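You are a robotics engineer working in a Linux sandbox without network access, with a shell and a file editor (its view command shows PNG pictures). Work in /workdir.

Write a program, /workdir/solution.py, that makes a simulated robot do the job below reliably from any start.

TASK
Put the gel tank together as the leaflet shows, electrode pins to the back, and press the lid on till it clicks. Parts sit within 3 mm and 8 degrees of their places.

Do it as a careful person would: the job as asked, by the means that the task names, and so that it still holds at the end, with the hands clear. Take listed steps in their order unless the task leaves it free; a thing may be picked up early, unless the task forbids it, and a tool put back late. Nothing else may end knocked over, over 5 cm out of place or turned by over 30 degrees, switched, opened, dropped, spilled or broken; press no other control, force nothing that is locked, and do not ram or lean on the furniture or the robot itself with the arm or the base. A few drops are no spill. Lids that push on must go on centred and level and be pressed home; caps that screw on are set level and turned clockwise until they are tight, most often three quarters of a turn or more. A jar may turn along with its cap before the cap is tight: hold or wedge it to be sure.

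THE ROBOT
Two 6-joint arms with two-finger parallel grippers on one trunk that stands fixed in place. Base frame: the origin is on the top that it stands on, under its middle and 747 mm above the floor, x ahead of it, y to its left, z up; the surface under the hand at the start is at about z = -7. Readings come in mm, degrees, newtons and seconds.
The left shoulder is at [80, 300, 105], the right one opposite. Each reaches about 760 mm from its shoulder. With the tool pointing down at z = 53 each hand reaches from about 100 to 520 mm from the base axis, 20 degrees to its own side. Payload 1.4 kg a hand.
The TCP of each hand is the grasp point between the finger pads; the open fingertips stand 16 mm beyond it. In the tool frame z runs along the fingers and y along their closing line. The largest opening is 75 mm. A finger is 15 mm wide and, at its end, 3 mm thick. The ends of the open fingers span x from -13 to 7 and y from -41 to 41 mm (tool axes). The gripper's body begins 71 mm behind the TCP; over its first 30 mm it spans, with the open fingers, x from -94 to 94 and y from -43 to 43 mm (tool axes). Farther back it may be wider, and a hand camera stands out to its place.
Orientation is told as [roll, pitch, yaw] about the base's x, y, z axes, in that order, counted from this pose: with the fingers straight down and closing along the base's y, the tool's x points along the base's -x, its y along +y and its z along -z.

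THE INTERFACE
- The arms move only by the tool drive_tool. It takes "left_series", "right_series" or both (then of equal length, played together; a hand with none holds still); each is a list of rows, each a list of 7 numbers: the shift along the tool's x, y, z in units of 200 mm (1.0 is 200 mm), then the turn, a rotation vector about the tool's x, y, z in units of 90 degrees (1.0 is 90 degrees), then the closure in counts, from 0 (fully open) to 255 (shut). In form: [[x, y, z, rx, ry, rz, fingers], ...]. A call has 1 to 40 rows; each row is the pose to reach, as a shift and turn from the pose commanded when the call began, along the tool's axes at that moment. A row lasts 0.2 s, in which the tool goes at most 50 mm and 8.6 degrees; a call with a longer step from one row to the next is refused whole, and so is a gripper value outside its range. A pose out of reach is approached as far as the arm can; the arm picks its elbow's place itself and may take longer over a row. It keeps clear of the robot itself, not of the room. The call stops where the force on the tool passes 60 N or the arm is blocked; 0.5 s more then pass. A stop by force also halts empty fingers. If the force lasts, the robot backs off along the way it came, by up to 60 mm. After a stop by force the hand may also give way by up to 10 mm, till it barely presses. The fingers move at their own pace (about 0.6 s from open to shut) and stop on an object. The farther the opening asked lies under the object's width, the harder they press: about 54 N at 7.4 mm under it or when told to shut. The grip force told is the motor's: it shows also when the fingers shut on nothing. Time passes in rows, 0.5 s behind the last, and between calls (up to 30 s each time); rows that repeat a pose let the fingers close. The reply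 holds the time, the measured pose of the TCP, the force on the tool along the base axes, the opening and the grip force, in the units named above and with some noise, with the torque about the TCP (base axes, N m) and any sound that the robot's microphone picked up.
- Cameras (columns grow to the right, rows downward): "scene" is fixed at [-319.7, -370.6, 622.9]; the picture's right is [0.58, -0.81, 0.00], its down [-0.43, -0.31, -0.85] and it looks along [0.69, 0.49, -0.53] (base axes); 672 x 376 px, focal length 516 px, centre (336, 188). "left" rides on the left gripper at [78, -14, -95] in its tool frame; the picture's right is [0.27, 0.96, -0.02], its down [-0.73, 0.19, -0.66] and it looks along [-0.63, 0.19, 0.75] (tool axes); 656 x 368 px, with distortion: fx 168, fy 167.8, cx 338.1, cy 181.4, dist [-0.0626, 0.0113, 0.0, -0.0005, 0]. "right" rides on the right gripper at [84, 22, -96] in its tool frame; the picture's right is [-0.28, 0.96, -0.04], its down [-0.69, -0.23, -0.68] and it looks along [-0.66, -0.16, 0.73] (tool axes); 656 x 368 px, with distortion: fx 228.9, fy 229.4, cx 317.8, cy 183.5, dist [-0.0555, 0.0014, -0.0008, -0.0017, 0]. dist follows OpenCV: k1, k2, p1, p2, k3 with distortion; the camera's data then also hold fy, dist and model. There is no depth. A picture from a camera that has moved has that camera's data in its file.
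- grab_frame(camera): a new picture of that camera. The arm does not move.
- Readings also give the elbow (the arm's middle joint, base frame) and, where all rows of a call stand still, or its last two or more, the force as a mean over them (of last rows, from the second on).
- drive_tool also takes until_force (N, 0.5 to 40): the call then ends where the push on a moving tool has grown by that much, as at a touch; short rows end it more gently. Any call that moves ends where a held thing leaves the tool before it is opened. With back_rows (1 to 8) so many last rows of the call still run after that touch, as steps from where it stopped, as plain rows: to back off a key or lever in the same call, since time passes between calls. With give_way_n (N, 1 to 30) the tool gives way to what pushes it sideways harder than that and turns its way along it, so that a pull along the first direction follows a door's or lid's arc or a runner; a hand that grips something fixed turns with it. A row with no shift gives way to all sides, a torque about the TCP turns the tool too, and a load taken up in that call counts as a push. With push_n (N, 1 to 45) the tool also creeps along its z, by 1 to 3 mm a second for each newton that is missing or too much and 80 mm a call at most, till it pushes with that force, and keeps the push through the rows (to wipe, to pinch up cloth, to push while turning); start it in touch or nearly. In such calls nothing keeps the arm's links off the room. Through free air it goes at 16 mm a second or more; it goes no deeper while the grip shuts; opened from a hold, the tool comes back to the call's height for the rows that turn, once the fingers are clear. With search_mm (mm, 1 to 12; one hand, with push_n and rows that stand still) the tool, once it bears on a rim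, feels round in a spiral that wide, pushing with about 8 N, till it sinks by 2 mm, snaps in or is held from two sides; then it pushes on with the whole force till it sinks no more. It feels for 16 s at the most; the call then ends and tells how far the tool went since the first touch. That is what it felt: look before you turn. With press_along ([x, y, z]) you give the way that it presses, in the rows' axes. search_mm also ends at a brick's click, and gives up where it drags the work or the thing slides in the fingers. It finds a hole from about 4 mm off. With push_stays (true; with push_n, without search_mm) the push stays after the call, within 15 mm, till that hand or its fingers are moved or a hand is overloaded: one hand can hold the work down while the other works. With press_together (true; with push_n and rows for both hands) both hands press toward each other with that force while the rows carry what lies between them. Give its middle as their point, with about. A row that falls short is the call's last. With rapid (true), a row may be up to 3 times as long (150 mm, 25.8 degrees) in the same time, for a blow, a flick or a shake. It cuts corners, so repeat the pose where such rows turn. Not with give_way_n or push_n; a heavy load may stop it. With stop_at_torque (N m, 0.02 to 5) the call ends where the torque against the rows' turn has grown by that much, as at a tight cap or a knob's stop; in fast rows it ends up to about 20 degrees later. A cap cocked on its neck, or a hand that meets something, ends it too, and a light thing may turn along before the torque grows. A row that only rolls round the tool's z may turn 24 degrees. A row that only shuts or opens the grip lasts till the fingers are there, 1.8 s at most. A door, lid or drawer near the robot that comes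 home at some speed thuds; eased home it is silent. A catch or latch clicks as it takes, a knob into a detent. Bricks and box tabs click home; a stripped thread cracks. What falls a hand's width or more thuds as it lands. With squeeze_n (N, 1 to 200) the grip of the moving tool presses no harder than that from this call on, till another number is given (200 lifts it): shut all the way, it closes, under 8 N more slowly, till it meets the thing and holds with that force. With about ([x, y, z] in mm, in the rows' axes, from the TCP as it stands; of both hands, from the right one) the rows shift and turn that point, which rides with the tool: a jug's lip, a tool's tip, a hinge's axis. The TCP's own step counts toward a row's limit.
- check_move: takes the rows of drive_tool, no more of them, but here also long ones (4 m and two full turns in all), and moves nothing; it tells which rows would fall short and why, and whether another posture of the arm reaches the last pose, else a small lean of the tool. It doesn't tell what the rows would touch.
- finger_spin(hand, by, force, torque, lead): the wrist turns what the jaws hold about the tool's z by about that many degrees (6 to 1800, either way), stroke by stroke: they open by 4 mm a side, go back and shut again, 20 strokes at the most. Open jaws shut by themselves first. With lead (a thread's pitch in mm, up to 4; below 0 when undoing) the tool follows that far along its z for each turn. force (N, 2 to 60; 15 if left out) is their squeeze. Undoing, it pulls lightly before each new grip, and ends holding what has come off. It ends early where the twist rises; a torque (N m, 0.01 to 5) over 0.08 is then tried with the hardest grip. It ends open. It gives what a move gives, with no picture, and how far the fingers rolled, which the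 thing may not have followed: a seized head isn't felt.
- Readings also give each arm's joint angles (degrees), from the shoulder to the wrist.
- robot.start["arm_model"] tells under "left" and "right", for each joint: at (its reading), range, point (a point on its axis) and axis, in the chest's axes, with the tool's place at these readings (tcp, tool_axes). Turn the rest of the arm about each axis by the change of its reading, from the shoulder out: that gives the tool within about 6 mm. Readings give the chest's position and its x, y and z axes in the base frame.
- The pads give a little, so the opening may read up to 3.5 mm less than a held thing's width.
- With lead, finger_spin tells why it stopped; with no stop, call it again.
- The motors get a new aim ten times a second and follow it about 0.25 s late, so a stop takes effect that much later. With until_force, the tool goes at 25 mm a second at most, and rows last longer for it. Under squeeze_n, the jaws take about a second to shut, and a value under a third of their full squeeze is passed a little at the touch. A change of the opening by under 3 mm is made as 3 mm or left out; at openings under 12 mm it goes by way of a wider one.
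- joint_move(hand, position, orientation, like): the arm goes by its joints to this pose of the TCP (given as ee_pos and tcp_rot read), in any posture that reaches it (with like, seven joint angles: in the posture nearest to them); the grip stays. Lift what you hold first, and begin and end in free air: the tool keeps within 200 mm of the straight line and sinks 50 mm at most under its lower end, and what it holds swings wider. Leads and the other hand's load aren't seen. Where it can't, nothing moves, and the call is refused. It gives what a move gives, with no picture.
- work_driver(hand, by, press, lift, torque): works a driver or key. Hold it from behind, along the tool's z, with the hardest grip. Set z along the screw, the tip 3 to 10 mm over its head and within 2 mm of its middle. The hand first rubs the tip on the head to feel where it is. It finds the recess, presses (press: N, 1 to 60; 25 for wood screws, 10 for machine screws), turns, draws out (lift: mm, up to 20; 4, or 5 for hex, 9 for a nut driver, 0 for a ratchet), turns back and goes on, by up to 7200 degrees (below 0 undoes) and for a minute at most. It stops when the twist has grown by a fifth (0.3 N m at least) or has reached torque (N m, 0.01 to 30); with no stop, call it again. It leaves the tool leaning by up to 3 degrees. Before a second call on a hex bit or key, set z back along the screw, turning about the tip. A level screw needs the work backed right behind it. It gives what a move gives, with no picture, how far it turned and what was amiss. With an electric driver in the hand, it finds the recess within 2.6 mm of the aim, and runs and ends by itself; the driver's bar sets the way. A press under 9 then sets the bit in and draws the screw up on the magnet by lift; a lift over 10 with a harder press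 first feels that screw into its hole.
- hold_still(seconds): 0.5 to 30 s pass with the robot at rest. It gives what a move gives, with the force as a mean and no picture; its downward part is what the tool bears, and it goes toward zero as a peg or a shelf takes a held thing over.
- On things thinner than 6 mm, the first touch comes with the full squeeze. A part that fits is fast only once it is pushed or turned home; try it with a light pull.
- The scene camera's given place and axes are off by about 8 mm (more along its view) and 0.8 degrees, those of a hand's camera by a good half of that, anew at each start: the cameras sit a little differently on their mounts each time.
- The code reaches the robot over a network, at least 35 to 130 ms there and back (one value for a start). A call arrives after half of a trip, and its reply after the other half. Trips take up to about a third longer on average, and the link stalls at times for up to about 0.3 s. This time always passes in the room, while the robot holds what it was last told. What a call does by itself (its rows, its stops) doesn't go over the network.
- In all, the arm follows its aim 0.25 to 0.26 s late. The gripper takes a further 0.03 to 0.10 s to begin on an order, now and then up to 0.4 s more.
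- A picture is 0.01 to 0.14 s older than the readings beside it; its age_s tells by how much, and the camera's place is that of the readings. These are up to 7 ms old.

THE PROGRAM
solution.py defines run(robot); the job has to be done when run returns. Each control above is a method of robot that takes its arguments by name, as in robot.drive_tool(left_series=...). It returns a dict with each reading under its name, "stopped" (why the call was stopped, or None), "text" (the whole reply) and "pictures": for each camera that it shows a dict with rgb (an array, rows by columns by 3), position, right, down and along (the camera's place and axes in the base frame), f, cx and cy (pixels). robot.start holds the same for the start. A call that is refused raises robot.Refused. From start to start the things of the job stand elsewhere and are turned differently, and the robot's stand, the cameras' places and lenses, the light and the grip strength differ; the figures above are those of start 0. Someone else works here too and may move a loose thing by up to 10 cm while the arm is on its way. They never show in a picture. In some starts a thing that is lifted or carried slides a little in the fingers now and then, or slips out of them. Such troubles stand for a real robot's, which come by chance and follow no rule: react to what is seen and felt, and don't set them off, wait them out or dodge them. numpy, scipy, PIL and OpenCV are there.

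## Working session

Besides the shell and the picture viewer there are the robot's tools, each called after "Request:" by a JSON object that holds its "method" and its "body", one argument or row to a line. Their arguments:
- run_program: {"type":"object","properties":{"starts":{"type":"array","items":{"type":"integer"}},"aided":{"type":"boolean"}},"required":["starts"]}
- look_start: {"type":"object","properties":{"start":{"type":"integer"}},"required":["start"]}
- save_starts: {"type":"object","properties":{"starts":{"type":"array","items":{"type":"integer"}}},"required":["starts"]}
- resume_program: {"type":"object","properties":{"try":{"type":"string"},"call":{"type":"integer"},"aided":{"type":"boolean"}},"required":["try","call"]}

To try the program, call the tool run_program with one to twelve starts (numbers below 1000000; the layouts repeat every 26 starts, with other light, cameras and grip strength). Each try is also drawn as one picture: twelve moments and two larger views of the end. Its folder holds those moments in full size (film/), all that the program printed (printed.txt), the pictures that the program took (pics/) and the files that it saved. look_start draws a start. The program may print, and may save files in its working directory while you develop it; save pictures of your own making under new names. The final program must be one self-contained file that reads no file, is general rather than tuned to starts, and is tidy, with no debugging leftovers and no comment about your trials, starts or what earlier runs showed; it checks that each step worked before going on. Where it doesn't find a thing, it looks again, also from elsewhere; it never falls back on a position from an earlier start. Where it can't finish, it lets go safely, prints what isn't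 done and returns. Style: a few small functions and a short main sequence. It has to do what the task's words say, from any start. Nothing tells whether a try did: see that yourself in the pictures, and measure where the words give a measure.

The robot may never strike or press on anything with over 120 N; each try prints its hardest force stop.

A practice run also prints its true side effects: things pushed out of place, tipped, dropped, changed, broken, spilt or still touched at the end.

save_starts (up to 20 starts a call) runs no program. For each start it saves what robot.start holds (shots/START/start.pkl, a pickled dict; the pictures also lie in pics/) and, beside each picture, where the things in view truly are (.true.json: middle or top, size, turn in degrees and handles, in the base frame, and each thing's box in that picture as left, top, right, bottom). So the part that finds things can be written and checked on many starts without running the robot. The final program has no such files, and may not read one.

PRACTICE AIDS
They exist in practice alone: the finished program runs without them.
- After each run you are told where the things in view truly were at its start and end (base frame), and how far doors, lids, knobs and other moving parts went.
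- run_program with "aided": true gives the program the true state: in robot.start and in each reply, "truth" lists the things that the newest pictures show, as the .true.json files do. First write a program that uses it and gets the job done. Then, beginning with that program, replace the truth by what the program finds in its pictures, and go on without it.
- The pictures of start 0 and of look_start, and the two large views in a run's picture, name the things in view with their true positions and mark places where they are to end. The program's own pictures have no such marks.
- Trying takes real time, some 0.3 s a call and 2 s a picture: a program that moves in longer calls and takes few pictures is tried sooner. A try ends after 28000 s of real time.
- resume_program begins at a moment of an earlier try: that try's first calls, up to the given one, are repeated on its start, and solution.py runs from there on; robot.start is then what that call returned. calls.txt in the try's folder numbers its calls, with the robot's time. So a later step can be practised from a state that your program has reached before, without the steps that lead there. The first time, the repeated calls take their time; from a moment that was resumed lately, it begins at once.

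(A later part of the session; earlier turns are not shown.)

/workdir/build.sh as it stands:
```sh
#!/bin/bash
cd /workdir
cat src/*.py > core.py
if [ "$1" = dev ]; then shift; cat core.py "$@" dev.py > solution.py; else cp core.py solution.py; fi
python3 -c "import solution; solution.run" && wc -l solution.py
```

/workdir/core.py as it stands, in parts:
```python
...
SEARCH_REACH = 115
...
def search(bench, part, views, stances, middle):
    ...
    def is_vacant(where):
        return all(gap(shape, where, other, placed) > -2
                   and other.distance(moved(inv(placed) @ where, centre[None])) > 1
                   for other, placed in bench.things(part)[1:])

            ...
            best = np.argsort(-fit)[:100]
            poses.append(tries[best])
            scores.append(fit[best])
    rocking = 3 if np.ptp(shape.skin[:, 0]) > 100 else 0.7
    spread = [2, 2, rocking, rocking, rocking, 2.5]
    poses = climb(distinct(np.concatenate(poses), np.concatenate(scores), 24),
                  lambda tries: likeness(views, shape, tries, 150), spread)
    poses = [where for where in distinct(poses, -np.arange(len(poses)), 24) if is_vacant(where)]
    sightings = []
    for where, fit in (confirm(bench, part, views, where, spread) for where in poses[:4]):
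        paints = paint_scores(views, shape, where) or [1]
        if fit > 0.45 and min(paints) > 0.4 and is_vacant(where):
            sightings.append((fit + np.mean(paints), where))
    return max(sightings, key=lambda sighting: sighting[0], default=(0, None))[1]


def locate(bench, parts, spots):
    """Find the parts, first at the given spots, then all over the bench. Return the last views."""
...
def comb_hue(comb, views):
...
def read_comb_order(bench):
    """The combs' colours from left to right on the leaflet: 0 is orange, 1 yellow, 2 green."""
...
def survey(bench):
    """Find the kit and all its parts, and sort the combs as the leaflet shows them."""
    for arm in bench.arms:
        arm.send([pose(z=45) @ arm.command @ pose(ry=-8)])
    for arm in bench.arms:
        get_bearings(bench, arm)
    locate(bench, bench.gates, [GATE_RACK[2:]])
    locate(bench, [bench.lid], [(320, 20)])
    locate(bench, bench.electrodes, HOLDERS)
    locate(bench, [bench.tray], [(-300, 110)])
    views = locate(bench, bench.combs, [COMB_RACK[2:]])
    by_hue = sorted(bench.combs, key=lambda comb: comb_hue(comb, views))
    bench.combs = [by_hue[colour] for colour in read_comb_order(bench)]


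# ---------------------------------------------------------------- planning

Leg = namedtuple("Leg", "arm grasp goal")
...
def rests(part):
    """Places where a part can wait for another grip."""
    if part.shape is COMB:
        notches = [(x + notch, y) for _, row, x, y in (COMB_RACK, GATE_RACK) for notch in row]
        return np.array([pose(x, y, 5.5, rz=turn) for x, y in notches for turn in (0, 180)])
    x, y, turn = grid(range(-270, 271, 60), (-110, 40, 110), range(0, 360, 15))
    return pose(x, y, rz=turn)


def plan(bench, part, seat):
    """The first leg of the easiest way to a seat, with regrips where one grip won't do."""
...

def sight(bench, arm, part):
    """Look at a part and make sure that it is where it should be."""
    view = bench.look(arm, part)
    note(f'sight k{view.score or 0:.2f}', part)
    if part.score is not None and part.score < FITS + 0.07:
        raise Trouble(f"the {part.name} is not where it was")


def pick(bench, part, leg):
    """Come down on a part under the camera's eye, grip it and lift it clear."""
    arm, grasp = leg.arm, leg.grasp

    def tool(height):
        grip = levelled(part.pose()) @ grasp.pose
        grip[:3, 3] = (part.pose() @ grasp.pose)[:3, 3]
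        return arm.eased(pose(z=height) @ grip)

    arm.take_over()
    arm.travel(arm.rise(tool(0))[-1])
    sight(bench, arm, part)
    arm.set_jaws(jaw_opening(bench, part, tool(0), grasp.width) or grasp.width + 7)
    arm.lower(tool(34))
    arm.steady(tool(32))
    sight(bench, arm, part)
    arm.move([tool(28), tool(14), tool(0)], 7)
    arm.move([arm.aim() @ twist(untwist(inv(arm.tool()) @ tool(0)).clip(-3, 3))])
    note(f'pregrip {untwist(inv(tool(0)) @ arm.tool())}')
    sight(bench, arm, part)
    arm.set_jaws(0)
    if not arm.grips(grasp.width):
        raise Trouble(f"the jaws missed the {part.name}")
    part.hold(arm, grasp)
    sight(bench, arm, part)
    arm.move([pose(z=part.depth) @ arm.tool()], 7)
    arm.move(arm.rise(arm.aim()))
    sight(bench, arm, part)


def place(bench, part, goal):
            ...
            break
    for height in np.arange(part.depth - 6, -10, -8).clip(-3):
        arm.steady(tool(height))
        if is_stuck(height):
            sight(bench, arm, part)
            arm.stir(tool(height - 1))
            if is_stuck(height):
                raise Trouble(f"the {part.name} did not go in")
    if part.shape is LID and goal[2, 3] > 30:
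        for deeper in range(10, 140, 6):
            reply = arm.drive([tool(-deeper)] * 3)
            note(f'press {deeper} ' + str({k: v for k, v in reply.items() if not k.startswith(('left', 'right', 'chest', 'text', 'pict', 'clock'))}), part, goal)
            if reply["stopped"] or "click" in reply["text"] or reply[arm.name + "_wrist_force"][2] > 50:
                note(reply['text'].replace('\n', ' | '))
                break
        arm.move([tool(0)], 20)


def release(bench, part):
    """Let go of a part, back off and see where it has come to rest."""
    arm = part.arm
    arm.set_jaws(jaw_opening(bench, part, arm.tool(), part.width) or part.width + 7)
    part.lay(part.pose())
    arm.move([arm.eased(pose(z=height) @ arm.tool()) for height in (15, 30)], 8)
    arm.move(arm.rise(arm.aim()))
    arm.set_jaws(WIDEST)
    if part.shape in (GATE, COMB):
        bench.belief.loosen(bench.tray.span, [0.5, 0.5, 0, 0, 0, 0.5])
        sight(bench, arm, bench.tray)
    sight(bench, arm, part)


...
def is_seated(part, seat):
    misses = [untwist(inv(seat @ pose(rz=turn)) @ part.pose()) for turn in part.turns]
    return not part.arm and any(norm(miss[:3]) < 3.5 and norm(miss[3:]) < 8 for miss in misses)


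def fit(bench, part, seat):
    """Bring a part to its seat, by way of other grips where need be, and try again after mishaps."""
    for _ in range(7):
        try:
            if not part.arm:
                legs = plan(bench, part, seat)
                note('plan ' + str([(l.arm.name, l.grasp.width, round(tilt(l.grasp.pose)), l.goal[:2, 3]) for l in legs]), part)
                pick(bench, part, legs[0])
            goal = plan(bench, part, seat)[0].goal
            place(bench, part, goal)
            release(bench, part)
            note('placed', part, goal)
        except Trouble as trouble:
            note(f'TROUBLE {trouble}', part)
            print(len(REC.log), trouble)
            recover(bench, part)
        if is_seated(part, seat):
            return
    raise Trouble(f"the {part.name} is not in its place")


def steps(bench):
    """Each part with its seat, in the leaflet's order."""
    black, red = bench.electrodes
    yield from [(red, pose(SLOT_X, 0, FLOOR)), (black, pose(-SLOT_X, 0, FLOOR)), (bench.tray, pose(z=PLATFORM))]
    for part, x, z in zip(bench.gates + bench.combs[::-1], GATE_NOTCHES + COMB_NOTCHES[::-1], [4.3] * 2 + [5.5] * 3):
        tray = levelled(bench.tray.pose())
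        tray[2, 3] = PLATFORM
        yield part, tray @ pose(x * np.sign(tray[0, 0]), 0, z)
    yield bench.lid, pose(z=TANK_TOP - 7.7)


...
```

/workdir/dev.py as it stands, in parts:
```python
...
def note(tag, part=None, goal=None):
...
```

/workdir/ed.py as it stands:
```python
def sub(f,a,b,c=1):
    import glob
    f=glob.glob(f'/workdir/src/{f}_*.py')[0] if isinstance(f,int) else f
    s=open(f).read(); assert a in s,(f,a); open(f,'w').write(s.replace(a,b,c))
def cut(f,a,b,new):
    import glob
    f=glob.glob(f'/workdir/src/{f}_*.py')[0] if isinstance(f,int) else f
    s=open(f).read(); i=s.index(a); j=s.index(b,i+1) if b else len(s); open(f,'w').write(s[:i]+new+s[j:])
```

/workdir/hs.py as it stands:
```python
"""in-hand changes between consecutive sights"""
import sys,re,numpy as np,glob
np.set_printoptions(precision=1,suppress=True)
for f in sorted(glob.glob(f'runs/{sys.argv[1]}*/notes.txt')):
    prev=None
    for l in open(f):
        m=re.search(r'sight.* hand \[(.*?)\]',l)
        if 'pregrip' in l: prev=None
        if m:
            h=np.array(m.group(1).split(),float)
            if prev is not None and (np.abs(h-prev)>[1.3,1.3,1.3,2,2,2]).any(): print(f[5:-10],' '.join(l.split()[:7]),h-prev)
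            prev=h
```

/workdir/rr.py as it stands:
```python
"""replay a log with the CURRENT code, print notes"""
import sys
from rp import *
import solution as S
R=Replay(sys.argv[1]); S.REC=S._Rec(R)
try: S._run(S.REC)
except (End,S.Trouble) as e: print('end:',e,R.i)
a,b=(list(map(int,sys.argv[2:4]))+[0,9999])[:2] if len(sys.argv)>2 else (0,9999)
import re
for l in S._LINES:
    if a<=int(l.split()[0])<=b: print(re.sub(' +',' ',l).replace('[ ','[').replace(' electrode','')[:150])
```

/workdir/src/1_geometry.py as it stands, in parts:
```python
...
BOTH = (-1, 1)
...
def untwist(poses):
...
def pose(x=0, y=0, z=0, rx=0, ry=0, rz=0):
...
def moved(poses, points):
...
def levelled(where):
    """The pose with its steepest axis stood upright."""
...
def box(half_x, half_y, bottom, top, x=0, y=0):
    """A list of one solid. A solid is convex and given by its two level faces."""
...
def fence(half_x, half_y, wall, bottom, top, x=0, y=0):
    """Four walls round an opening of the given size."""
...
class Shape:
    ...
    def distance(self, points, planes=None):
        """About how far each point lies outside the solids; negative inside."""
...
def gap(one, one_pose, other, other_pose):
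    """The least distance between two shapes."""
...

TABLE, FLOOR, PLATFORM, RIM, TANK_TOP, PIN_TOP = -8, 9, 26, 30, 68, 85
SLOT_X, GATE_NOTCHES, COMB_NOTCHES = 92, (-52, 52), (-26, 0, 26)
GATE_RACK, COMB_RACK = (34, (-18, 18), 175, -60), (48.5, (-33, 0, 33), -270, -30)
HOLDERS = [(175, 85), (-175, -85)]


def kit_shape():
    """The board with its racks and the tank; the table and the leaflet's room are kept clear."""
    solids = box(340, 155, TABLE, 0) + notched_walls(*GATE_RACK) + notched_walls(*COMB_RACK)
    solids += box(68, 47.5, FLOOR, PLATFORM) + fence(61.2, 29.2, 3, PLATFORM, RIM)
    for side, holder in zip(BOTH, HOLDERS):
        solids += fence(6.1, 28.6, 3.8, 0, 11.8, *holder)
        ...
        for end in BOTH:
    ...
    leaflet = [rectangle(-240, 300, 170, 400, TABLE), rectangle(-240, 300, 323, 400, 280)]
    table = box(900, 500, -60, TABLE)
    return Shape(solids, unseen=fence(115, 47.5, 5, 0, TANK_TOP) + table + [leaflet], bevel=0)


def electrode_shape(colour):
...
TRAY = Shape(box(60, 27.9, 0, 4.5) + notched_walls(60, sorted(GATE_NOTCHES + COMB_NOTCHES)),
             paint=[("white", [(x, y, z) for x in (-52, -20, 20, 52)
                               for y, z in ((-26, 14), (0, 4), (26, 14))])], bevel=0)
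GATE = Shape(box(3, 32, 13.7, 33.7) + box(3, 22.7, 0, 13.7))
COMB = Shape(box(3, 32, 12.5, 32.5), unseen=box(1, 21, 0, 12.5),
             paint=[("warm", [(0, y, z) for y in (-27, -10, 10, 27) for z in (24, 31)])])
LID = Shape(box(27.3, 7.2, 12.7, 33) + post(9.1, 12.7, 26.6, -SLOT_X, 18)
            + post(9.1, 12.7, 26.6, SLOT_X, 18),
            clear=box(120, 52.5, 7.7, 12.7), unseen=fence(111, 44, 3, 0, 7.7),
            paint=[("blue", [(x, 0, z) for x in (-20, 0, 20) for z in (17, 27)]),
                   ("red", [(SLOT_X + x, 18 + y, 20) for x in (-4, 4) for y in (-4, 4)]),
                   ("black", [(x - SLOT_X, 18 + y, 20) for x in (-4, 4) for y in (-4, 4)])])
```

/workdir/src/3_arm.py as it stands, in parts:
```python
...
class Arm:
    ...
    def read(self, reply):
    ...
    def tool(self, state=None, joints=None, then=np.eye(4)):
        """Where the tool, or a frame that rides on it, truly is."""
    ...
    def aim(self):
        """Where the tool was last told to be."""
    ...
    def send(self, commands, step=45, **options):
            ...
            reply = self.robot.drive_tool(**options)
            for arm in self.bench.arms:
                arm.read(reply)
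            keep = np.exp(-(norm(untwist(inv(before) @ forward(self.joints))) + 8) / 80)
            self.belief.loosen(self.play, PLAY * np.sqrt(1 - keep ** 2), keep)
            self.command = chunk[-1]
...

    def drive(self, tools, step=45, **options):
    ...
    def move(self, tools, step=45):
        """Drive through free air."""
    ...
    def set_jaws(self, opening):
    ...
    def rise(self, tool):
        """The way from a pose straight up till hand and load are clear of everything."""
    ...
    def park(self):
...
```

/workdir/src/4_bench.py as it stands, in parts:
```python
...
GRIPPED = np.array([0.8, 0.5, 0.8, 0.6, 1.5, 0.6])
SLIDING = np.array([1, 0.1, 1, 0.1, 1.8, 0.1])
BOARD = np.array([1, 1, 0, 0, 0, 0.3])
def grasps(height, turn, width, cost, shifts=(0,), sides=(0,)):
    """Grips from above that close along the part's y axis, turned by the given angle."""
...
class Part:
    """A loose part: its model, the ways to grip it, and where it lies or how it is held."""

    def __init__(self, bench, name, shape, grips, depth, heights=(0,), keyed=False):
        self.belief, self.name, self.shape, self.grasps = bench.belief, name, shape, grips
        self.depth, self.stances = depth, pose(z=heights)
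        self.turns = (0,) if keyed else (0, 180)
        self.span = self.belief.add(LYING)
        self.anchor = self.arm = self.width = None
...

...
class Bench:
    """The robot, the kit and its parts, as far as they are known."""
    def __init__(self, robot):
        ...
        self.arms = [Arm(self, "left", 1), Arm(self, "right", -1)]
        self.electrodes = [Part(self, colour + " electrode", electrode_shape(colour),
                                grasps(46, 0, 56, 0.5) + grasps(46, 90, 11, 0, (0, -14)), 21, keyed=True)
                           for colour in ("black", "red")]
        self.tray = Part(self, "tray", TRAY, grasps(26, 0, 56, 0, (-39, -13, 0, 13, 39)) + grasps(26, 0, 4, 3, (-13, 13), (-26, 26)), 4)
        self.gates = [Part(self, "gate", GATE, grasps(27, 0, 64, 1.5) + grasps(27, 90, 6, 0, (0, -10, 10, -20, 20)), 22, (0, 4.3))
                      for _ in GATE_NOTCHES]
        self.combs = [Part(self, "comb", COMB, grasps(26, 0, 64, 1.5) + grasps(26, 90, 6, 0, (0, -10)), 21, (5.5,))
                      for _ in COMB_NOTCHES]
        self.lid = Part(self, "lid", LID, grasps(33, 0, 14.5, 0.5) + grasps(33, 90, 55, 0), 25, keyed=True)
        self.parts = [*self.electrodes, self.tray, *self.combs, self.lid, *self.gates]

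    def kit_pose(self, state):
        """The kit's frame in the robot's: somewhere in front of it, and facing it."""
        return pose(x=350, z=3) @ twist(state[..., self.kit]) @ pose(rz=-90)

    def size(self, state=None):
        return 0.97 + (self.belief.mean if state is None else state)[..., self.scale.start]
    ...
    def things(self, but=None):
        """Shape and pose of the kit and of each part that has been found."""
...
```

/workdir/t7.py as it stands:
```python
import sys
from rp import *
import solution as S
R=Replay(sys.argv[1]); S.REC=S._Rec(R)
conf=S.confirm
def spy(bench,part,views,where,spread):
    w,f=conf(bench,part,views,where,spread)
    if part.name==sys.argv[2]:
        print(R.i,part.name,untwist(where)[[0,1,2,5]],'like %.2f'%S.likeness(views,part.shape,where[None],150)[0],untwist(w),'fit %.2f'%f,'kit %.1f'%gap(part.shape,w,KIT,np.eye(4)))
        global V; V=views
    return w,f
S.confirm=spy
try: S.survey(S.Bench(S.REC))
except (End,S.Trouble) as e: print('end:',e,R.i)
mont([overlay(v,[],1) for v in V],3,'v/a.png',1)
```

View /workdir/v/a.png

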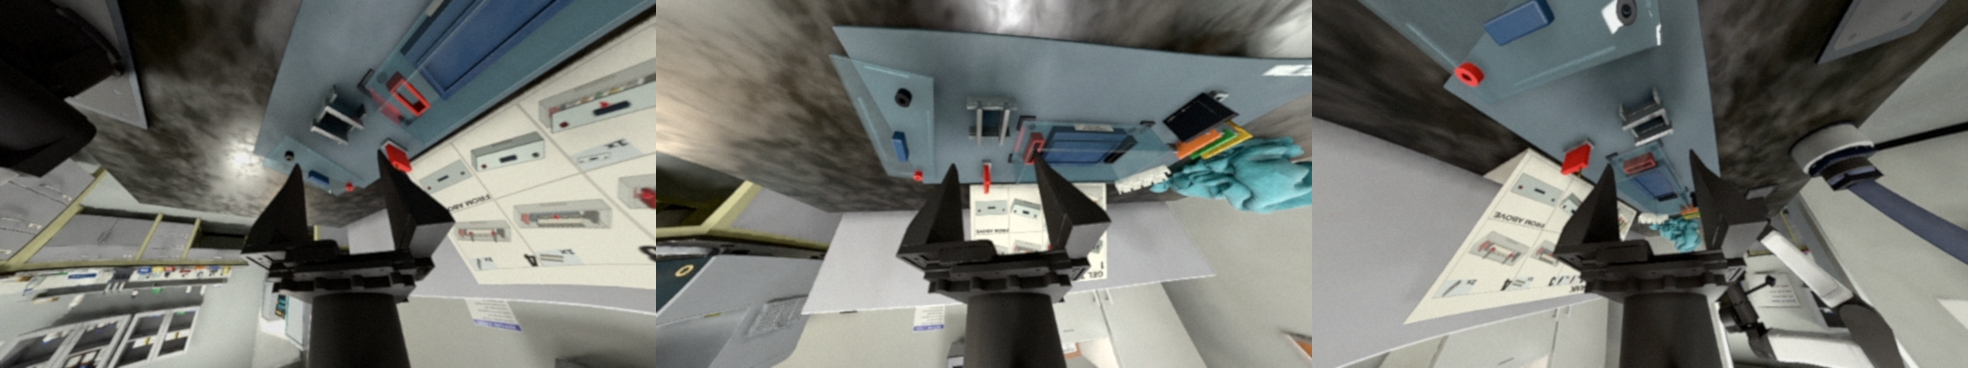

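```bash
cd /workdir && python3 - <<'E'
from ed import *
sub(1,"= -8, 9, 26,","= -8, 8.3, 26,")
sub(1,"    table = box(900, 500, -60, TABLE)\n","    tank = box(120, 52.5, 0, FLOOR) + fence(115, 47.5, 5, 0, TANK_TOP)\n")
sub(1,"unseen=fence(115, 47.5, 5, 0, TANK_TOP) + table + [leaflet]","unseen=tank + box(900, 500, -60, TABLE) + [leaflet]")
sub(1,"HOLDERS = [(175, 85), (-175, -85)]\n","""HOLDERS = [(175, 85), (-175, -85)]
RACK_NOTCHES = [(x + notch, y) for _, row, x, y in (GATE_RACK, COMB_RACK) for notch in row]
GATE_HANGS, COMB_HANGS = 4.5, 5.5
""")
sub(4,"depth, heights=(0,), keyed=False):","depth, homes=(), keyed=False):")
sub(4,"        self.depth, self.stances = depth, pose(z=heights)\n        self.turns = (0,) if keyed else (0, 180)\n",
"        self.depth, self.turns = depth, (0,) if keyed else (0, 180)\n        self.homes, self.stances = homes, pose(z=[0])\n")
cut(4,"        self.electrodes = [","        self.parts = ",'''        self.electrodes = [
            Part(self, colour + " electrode", electrode_shape(colour),
                 grasps(46, 0, 56, 0.5) + grasps(46, 90, 11, 0, (0, -14)), 22,
                 [pose(*spot, rz=turn) for spot in HOLDERS for turn in (0, 180)], keyed=True)
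            for colour in ("black", "red")]
        self.tray = Part(self, "tray", TRAY, grasps(26, 0, 56, 0, (-39, -13, 0, 13, 39))
                         + grasps(26, 0, 4, 3, (-13, 13), (-26, 26)), 4)
        self.gates = [
            Part(self, "gate", GATE, grasps(27, 0, 64, 1.5) + grasps(27, 90, 6, 0, range(-20, 21, 10)),
                 22, [pose(*notch, GATE_HANGS) for notch in RACK_NOTCHES]) for _ in GATE_NOTCHES]
        self.combs = [
            Part(self, "comb", COMB, grasps(26, 0, 64, 1.5) + grasps(26, 90, 6, 0, (0, -10)),
                 21, [pose(*notch, COMB_HANGS) for notch in RACK_NOTCHES]) for _ in COMB_NOTCHES]
        self.lid = Part(self, "lid", LID, grasps(33, 0, 14.5, 0.5) + grasps(33, 90, 55, 0), 22, keyed=True)
        self.clicked = False
''')
sub(3,"            for arm in self.bench.arms:\n                arm.read(reply)\n","""            for arm in self.bench.arms:
                arm.read(reply)
            self.bench.clicked |= any(sound in str(reply.get("heard")) for sound in ("snap", "click"))
""")
sub(5,'''        return all(gap(shape, where, other, placed) > -2
                   and other.distance(moved(inv(placed) @ where, centre[None])) > 1
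                   for other, placed in bench.things(part)[1:])''','''        return all(gap(shape, where, other, placed) > -4
                   and other.distance(moved(inv(placed) @ where, centre[None])) > 1
                   for other, placed in bench.things(part))''')
sub(5,"for where in poses[:4]):","for where in [*part.homes, *poses[:4]]):")
sub(6,'''        notches = [(x + notch, y) for _, row, x, y in (COMB_RACK, GATE_RACK) for notch in row]
        return np.array([pose(x, y, 5.5, rz=turn) for x, y in notches for turn in (0, 180)])
''','''        return np.array([home @ pose(rz=turn) for home in part.homes for turn in part.turns])
''')
sub(4,"SLIDING = np.array([1, 0.1, 1, 0.1, 1.8, 0.1])","SLIDING = np.array([0.6, 0.1, 1.5, 0.1, 1.2, 0.1])")
sub(7,'''def pick(bench, part, leg):
    """Come down on a part under the camera's eye, grip it and lift it clear."""
    arm, grasp = leg.arm, leg.grasp

''','''def reach(bench, part, arm, grasp):
    """Bring the open jaws down round a part, under the camera's eye."""
''')
sub(7,'''    sight(bench, arm, part)
    arm.set_jaws(0)
''','''    sight(bench, arm, part)


def pick(bench, part, arm, grasp):
    """Grip a part and lift it clear."""
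    reach(bench, part, arm, grasp)
    arm.set_jaws(0)
''')
sub(7,"pick(bench, part, legs[0])","pick(bench, part, legs[0].arm, legs[0].grasp)")
cut(7,"    if part.shape is LID and goal[2, 3] > 30:","\n\ndef release(","")
sub(7,'''    misses = [untwist(inv(seat @ pose(rz=turn)) @ part.pose()) for turn in part.turns]
    return not part.arm and any(norm(miss[:3]) < 3.5 and norm(miss[3:]) < 8 for miss in misses)''','''    misses = untwist(inv(seat @ pose(rz=part.turns)) @ part.pose())
    return not part.arm and any(norm(miss[:2]) < 3 and -6 < miss[2] < 3 and norm(miss[3:]) < 8
                                for miss in misses)''')
sub(7,"        if is_seated(part, seat):","        if is_seated(part, seat) or (part is bench.lid and bench.clicked):")
cut(7,"def steps(",None,'''def press_lid(bench):
    """Bear on the lid with the fingertips, to both sides of its handle, till it clicks."""
    arm, grasp, _ = plan(bench, bench.lid, LID_SEAT)[0]
    reach(bench, bench.lid, arm, grasp)
    arm.set_jaws(grasp.width + 9)
    start = arm.aim()
    for depth in range(6, 180, 6):
        reply = arm.drive([pose(z=-depth) @ start] * 3)
        note(f'press {depth} {reply.get("heard")} {untwist(inv(start) @ arm.tool())}', bench.lid, LID_SEAT)
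        if bench.clicked or reply["stopped"] or reply[arm.name + "_wrist_force"][2] > 52:
            break
    arm.drive([start, pose(z=25) @ start], 8)
    arm.move(arm.rise(arm.aim()))
    sight(bench, arm, bench.lid)


def steps(bench):
    """Each part with its seat, in the leaflet's order."""
    def notch(x, height):
        tray = levelled(bench.tray.pose())
        return tray @ pose(x * np.sign(tray[0, 0]), 0, PLATFORM + height - tray[2, 3])

    for electrode, side in zip(bench.electrodes[::-1], BOTH[::-1]):
        yield electrode, pose(side * SLOT_X, 0, FLOOR)
    yield bench.tray, pose(z=PLATFORM)
    for gate, x in zip(bench.gates, GATE_NOTCHES):
        yield gate, notch(x, GATE_HANGS)
    for comb, x in zip(bench.combs[::-1], COMB_NOTCHES[::-1]):
        yield comb, notch(x, COMB_HANGS)
    bench.clicked = False
    yield bench.lid, LID_SEAT


def run(robot):
    bench = Bench(robot)
    survey(bench)
    for part, seat in steps(bench):
        fit(bench, part, seat)
    for _ in range(3):
        if not bench.clicked:
            press_lid(bench)
    print("clicked" if bench.clicked else "NO CLICK")
    for arm in bench.arms:
        arm.park()
''')
sub(7,"def sight(","LID_SEAT = pose(z=TANK_TOP - 5)\n\n\ndef sight(")
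E
./build.sh dev; python3 t7.py 014_start10 gate | cut -c1-120; python3 t7.py 014_start3 lid | cut -c1-120
```

```text
1319 solution.py
26 gate [157.0 -60.0   4.5   0.0] like 0.30 [157.2 -60.0   4.3   0.1   0.3   0.2] fit 0.54 kit -0.1
26 gate [193.0 -60.0   4.5   0.0] like 0.29 [193.3 -59.9   4.5  -0.1   0.1  -0.2] fit 0.54 kit 0.1
26 gate [-303.0  -30.0    4.5    0.0] like 0.23 [-307.5  -31.2    5.9    0.2   -0.3    0.2] fit 0.42 kit -2.9
26 gate [-270.0  -30.0    4.5    0.0] like 0.20 [-269.9  -30.1    4.4    0.1    0.2    0.5] fit 0.33 kit -0.0
26 gate [-237.0  -30.0    4.5    0.0] like 0.19 [-240.5  -29.6    5.6   -0.1   -0.4   -1.5] fit 0.38 kit -2.6
26 gate [155.5 -59.6   0.7   0.7] like 0.32 [156.1 -59.7   3.3  -0.4   2.0   0.3] fit 0.51 kit -1.3
26 gate [192.0 -58.6  -0.9   3.3] like 0.32 [192.3 -59.0   2.5   1.2   1.7   0.2] fit 0.46 kit -2.1
26 gate [192.8 -57.4  -0.7 179.9] like 0.31 [192.7 -58.8   2.5   1.5  -1.4 179.8] fit 0.43 kit -2.2
26 gate [ 155.8  -59.7    1.8 -180.0] like 0.31 [ 156.6  -59.6    3.7   -1.7   -0.7 -179.7] fit 0.52 kit -0.8
26 gate [157.0 -60.0   4.5   0.0] like 0.30 [157.2 -60.0   4.3   0.1   0.3   0.2] fit 0.54 kit -0.1
26 gate [193.0 -60.0   4.5   0.0] like 0.29 [193.3 -59.9   4.5  -0.1   0.1  -0.2] fit 0.54 kit 0.1
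26 gate [-303.0  -30.0    4.5    0.0] like 0.23 [-307.5  -31.2    5.9    0.2   -0.3    0.1] fit 0.42 kit -2.8
26 gate [-270.0  -30.0    4.5    0.0] like 0.20 [-269.9  -30.1    4.4    0.1    0.2    0.5] fit 0.33 kit -0.0
26 gate [-237.0  -30.0    4.5    0.0] like 0.19 [-240.5  -29.6    5.6   -0.1   -0.4   -1.5] fit 0.38 kit -2.6
26 gate [192.2 -58.1   0.2   3.3] like 0.31 [192.2 -58.7   2.8   2.2   1.9  -0.0] fit 0.46 kit -2.3
26 gate [ 192.7  -57.2   -0.8 -178.8] like 0.31 [ 193.4  -59.1    2.7    0.5    0.5 -180.0] fit 0.44 kit -1.8
26 gate [191.9 -49.7  -1.3   1.4] like 0.25 [191.5 -50.7  -0.3   0.2  -0.3   0.4] fit 0.35 kit -2.3
32 lid [359.8  12.7  -5.1 -99.2] like 0.46 [359.3  12.7  -3.6  -5.9   4.9 -98.4] fit 0.61 kit -3.3
38 lid [344.8  12.1   6.5  74.1] like 0.65 [349.1  10.8   3.8   2.2   7.0  77.1] fit 0.46 kit -0.1
38 lid [361.6  12.0  -2.0  78.5] like 0.65 [359.6  13.3  -4.1   4.8   5.3  82.2] fit 0.64 kit -3.0
38 lid [386.4  14.9  -1.9 100.4] like 0.41 [383.5  17.3  -4.5   5.5   4.0  98.6] fit 0.29 kit -4.0
end: diverged at 39: drive_tool vs grab_frame 39
```

```bash
cd /workdir && python3 - <<'E'
from ed import *
sub(5,'''        return all(gap(shape, where, other, placed) > -4
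                   and other.distance(''','''        return all(other.distance(''')
sub(5,"    sightings = []\n","    homes = [home for home in part.homes if norm(home[:2, 3] - middle) < SEARCH_REACH]\n    sightings = []\n")
sub(5,"[*part.homes, *poses[:4]]","homes + poses[:4]")
cut(5,"    locate(bench, bench.gates, [GATE",None,'''    locate(bench, [bench.lid], [(320, 20)])
    locate(bench, bench.electrodes, HOLDERS)
    locate(bench, [bench.tray], [(-300, 110)])
    views = locate(bench, bench.combs, [COMB_RACK[2:]])
    by_hue = sorted(bench.combs, key=lambda comb: comb_hue(comb, views))
    bench.combs = [by_hue[colour] for colour in read_comb_order(bench)]
    locate(bench, bench.gates, [GATE_RACK[2:]])


''')
E
./build.sh dev; python3 -m pyflakes core.py 2>&1 | grep -v "'note'" | head
cat > sm.sh <<'E'
#!/bin/bash
# summary of a run number
for d in runs/$1_*; do echo "== ${d#runs/} $(tail -n +1 $d/printed.txt | grep -v '^real' | tr '\n' ';' | cut -c1-${2:-300})"; done; python3 hs.py $1
E
chmod +x sm.sh
```

```text
1319 solution.py
python3.13: No module named pyflakes
```

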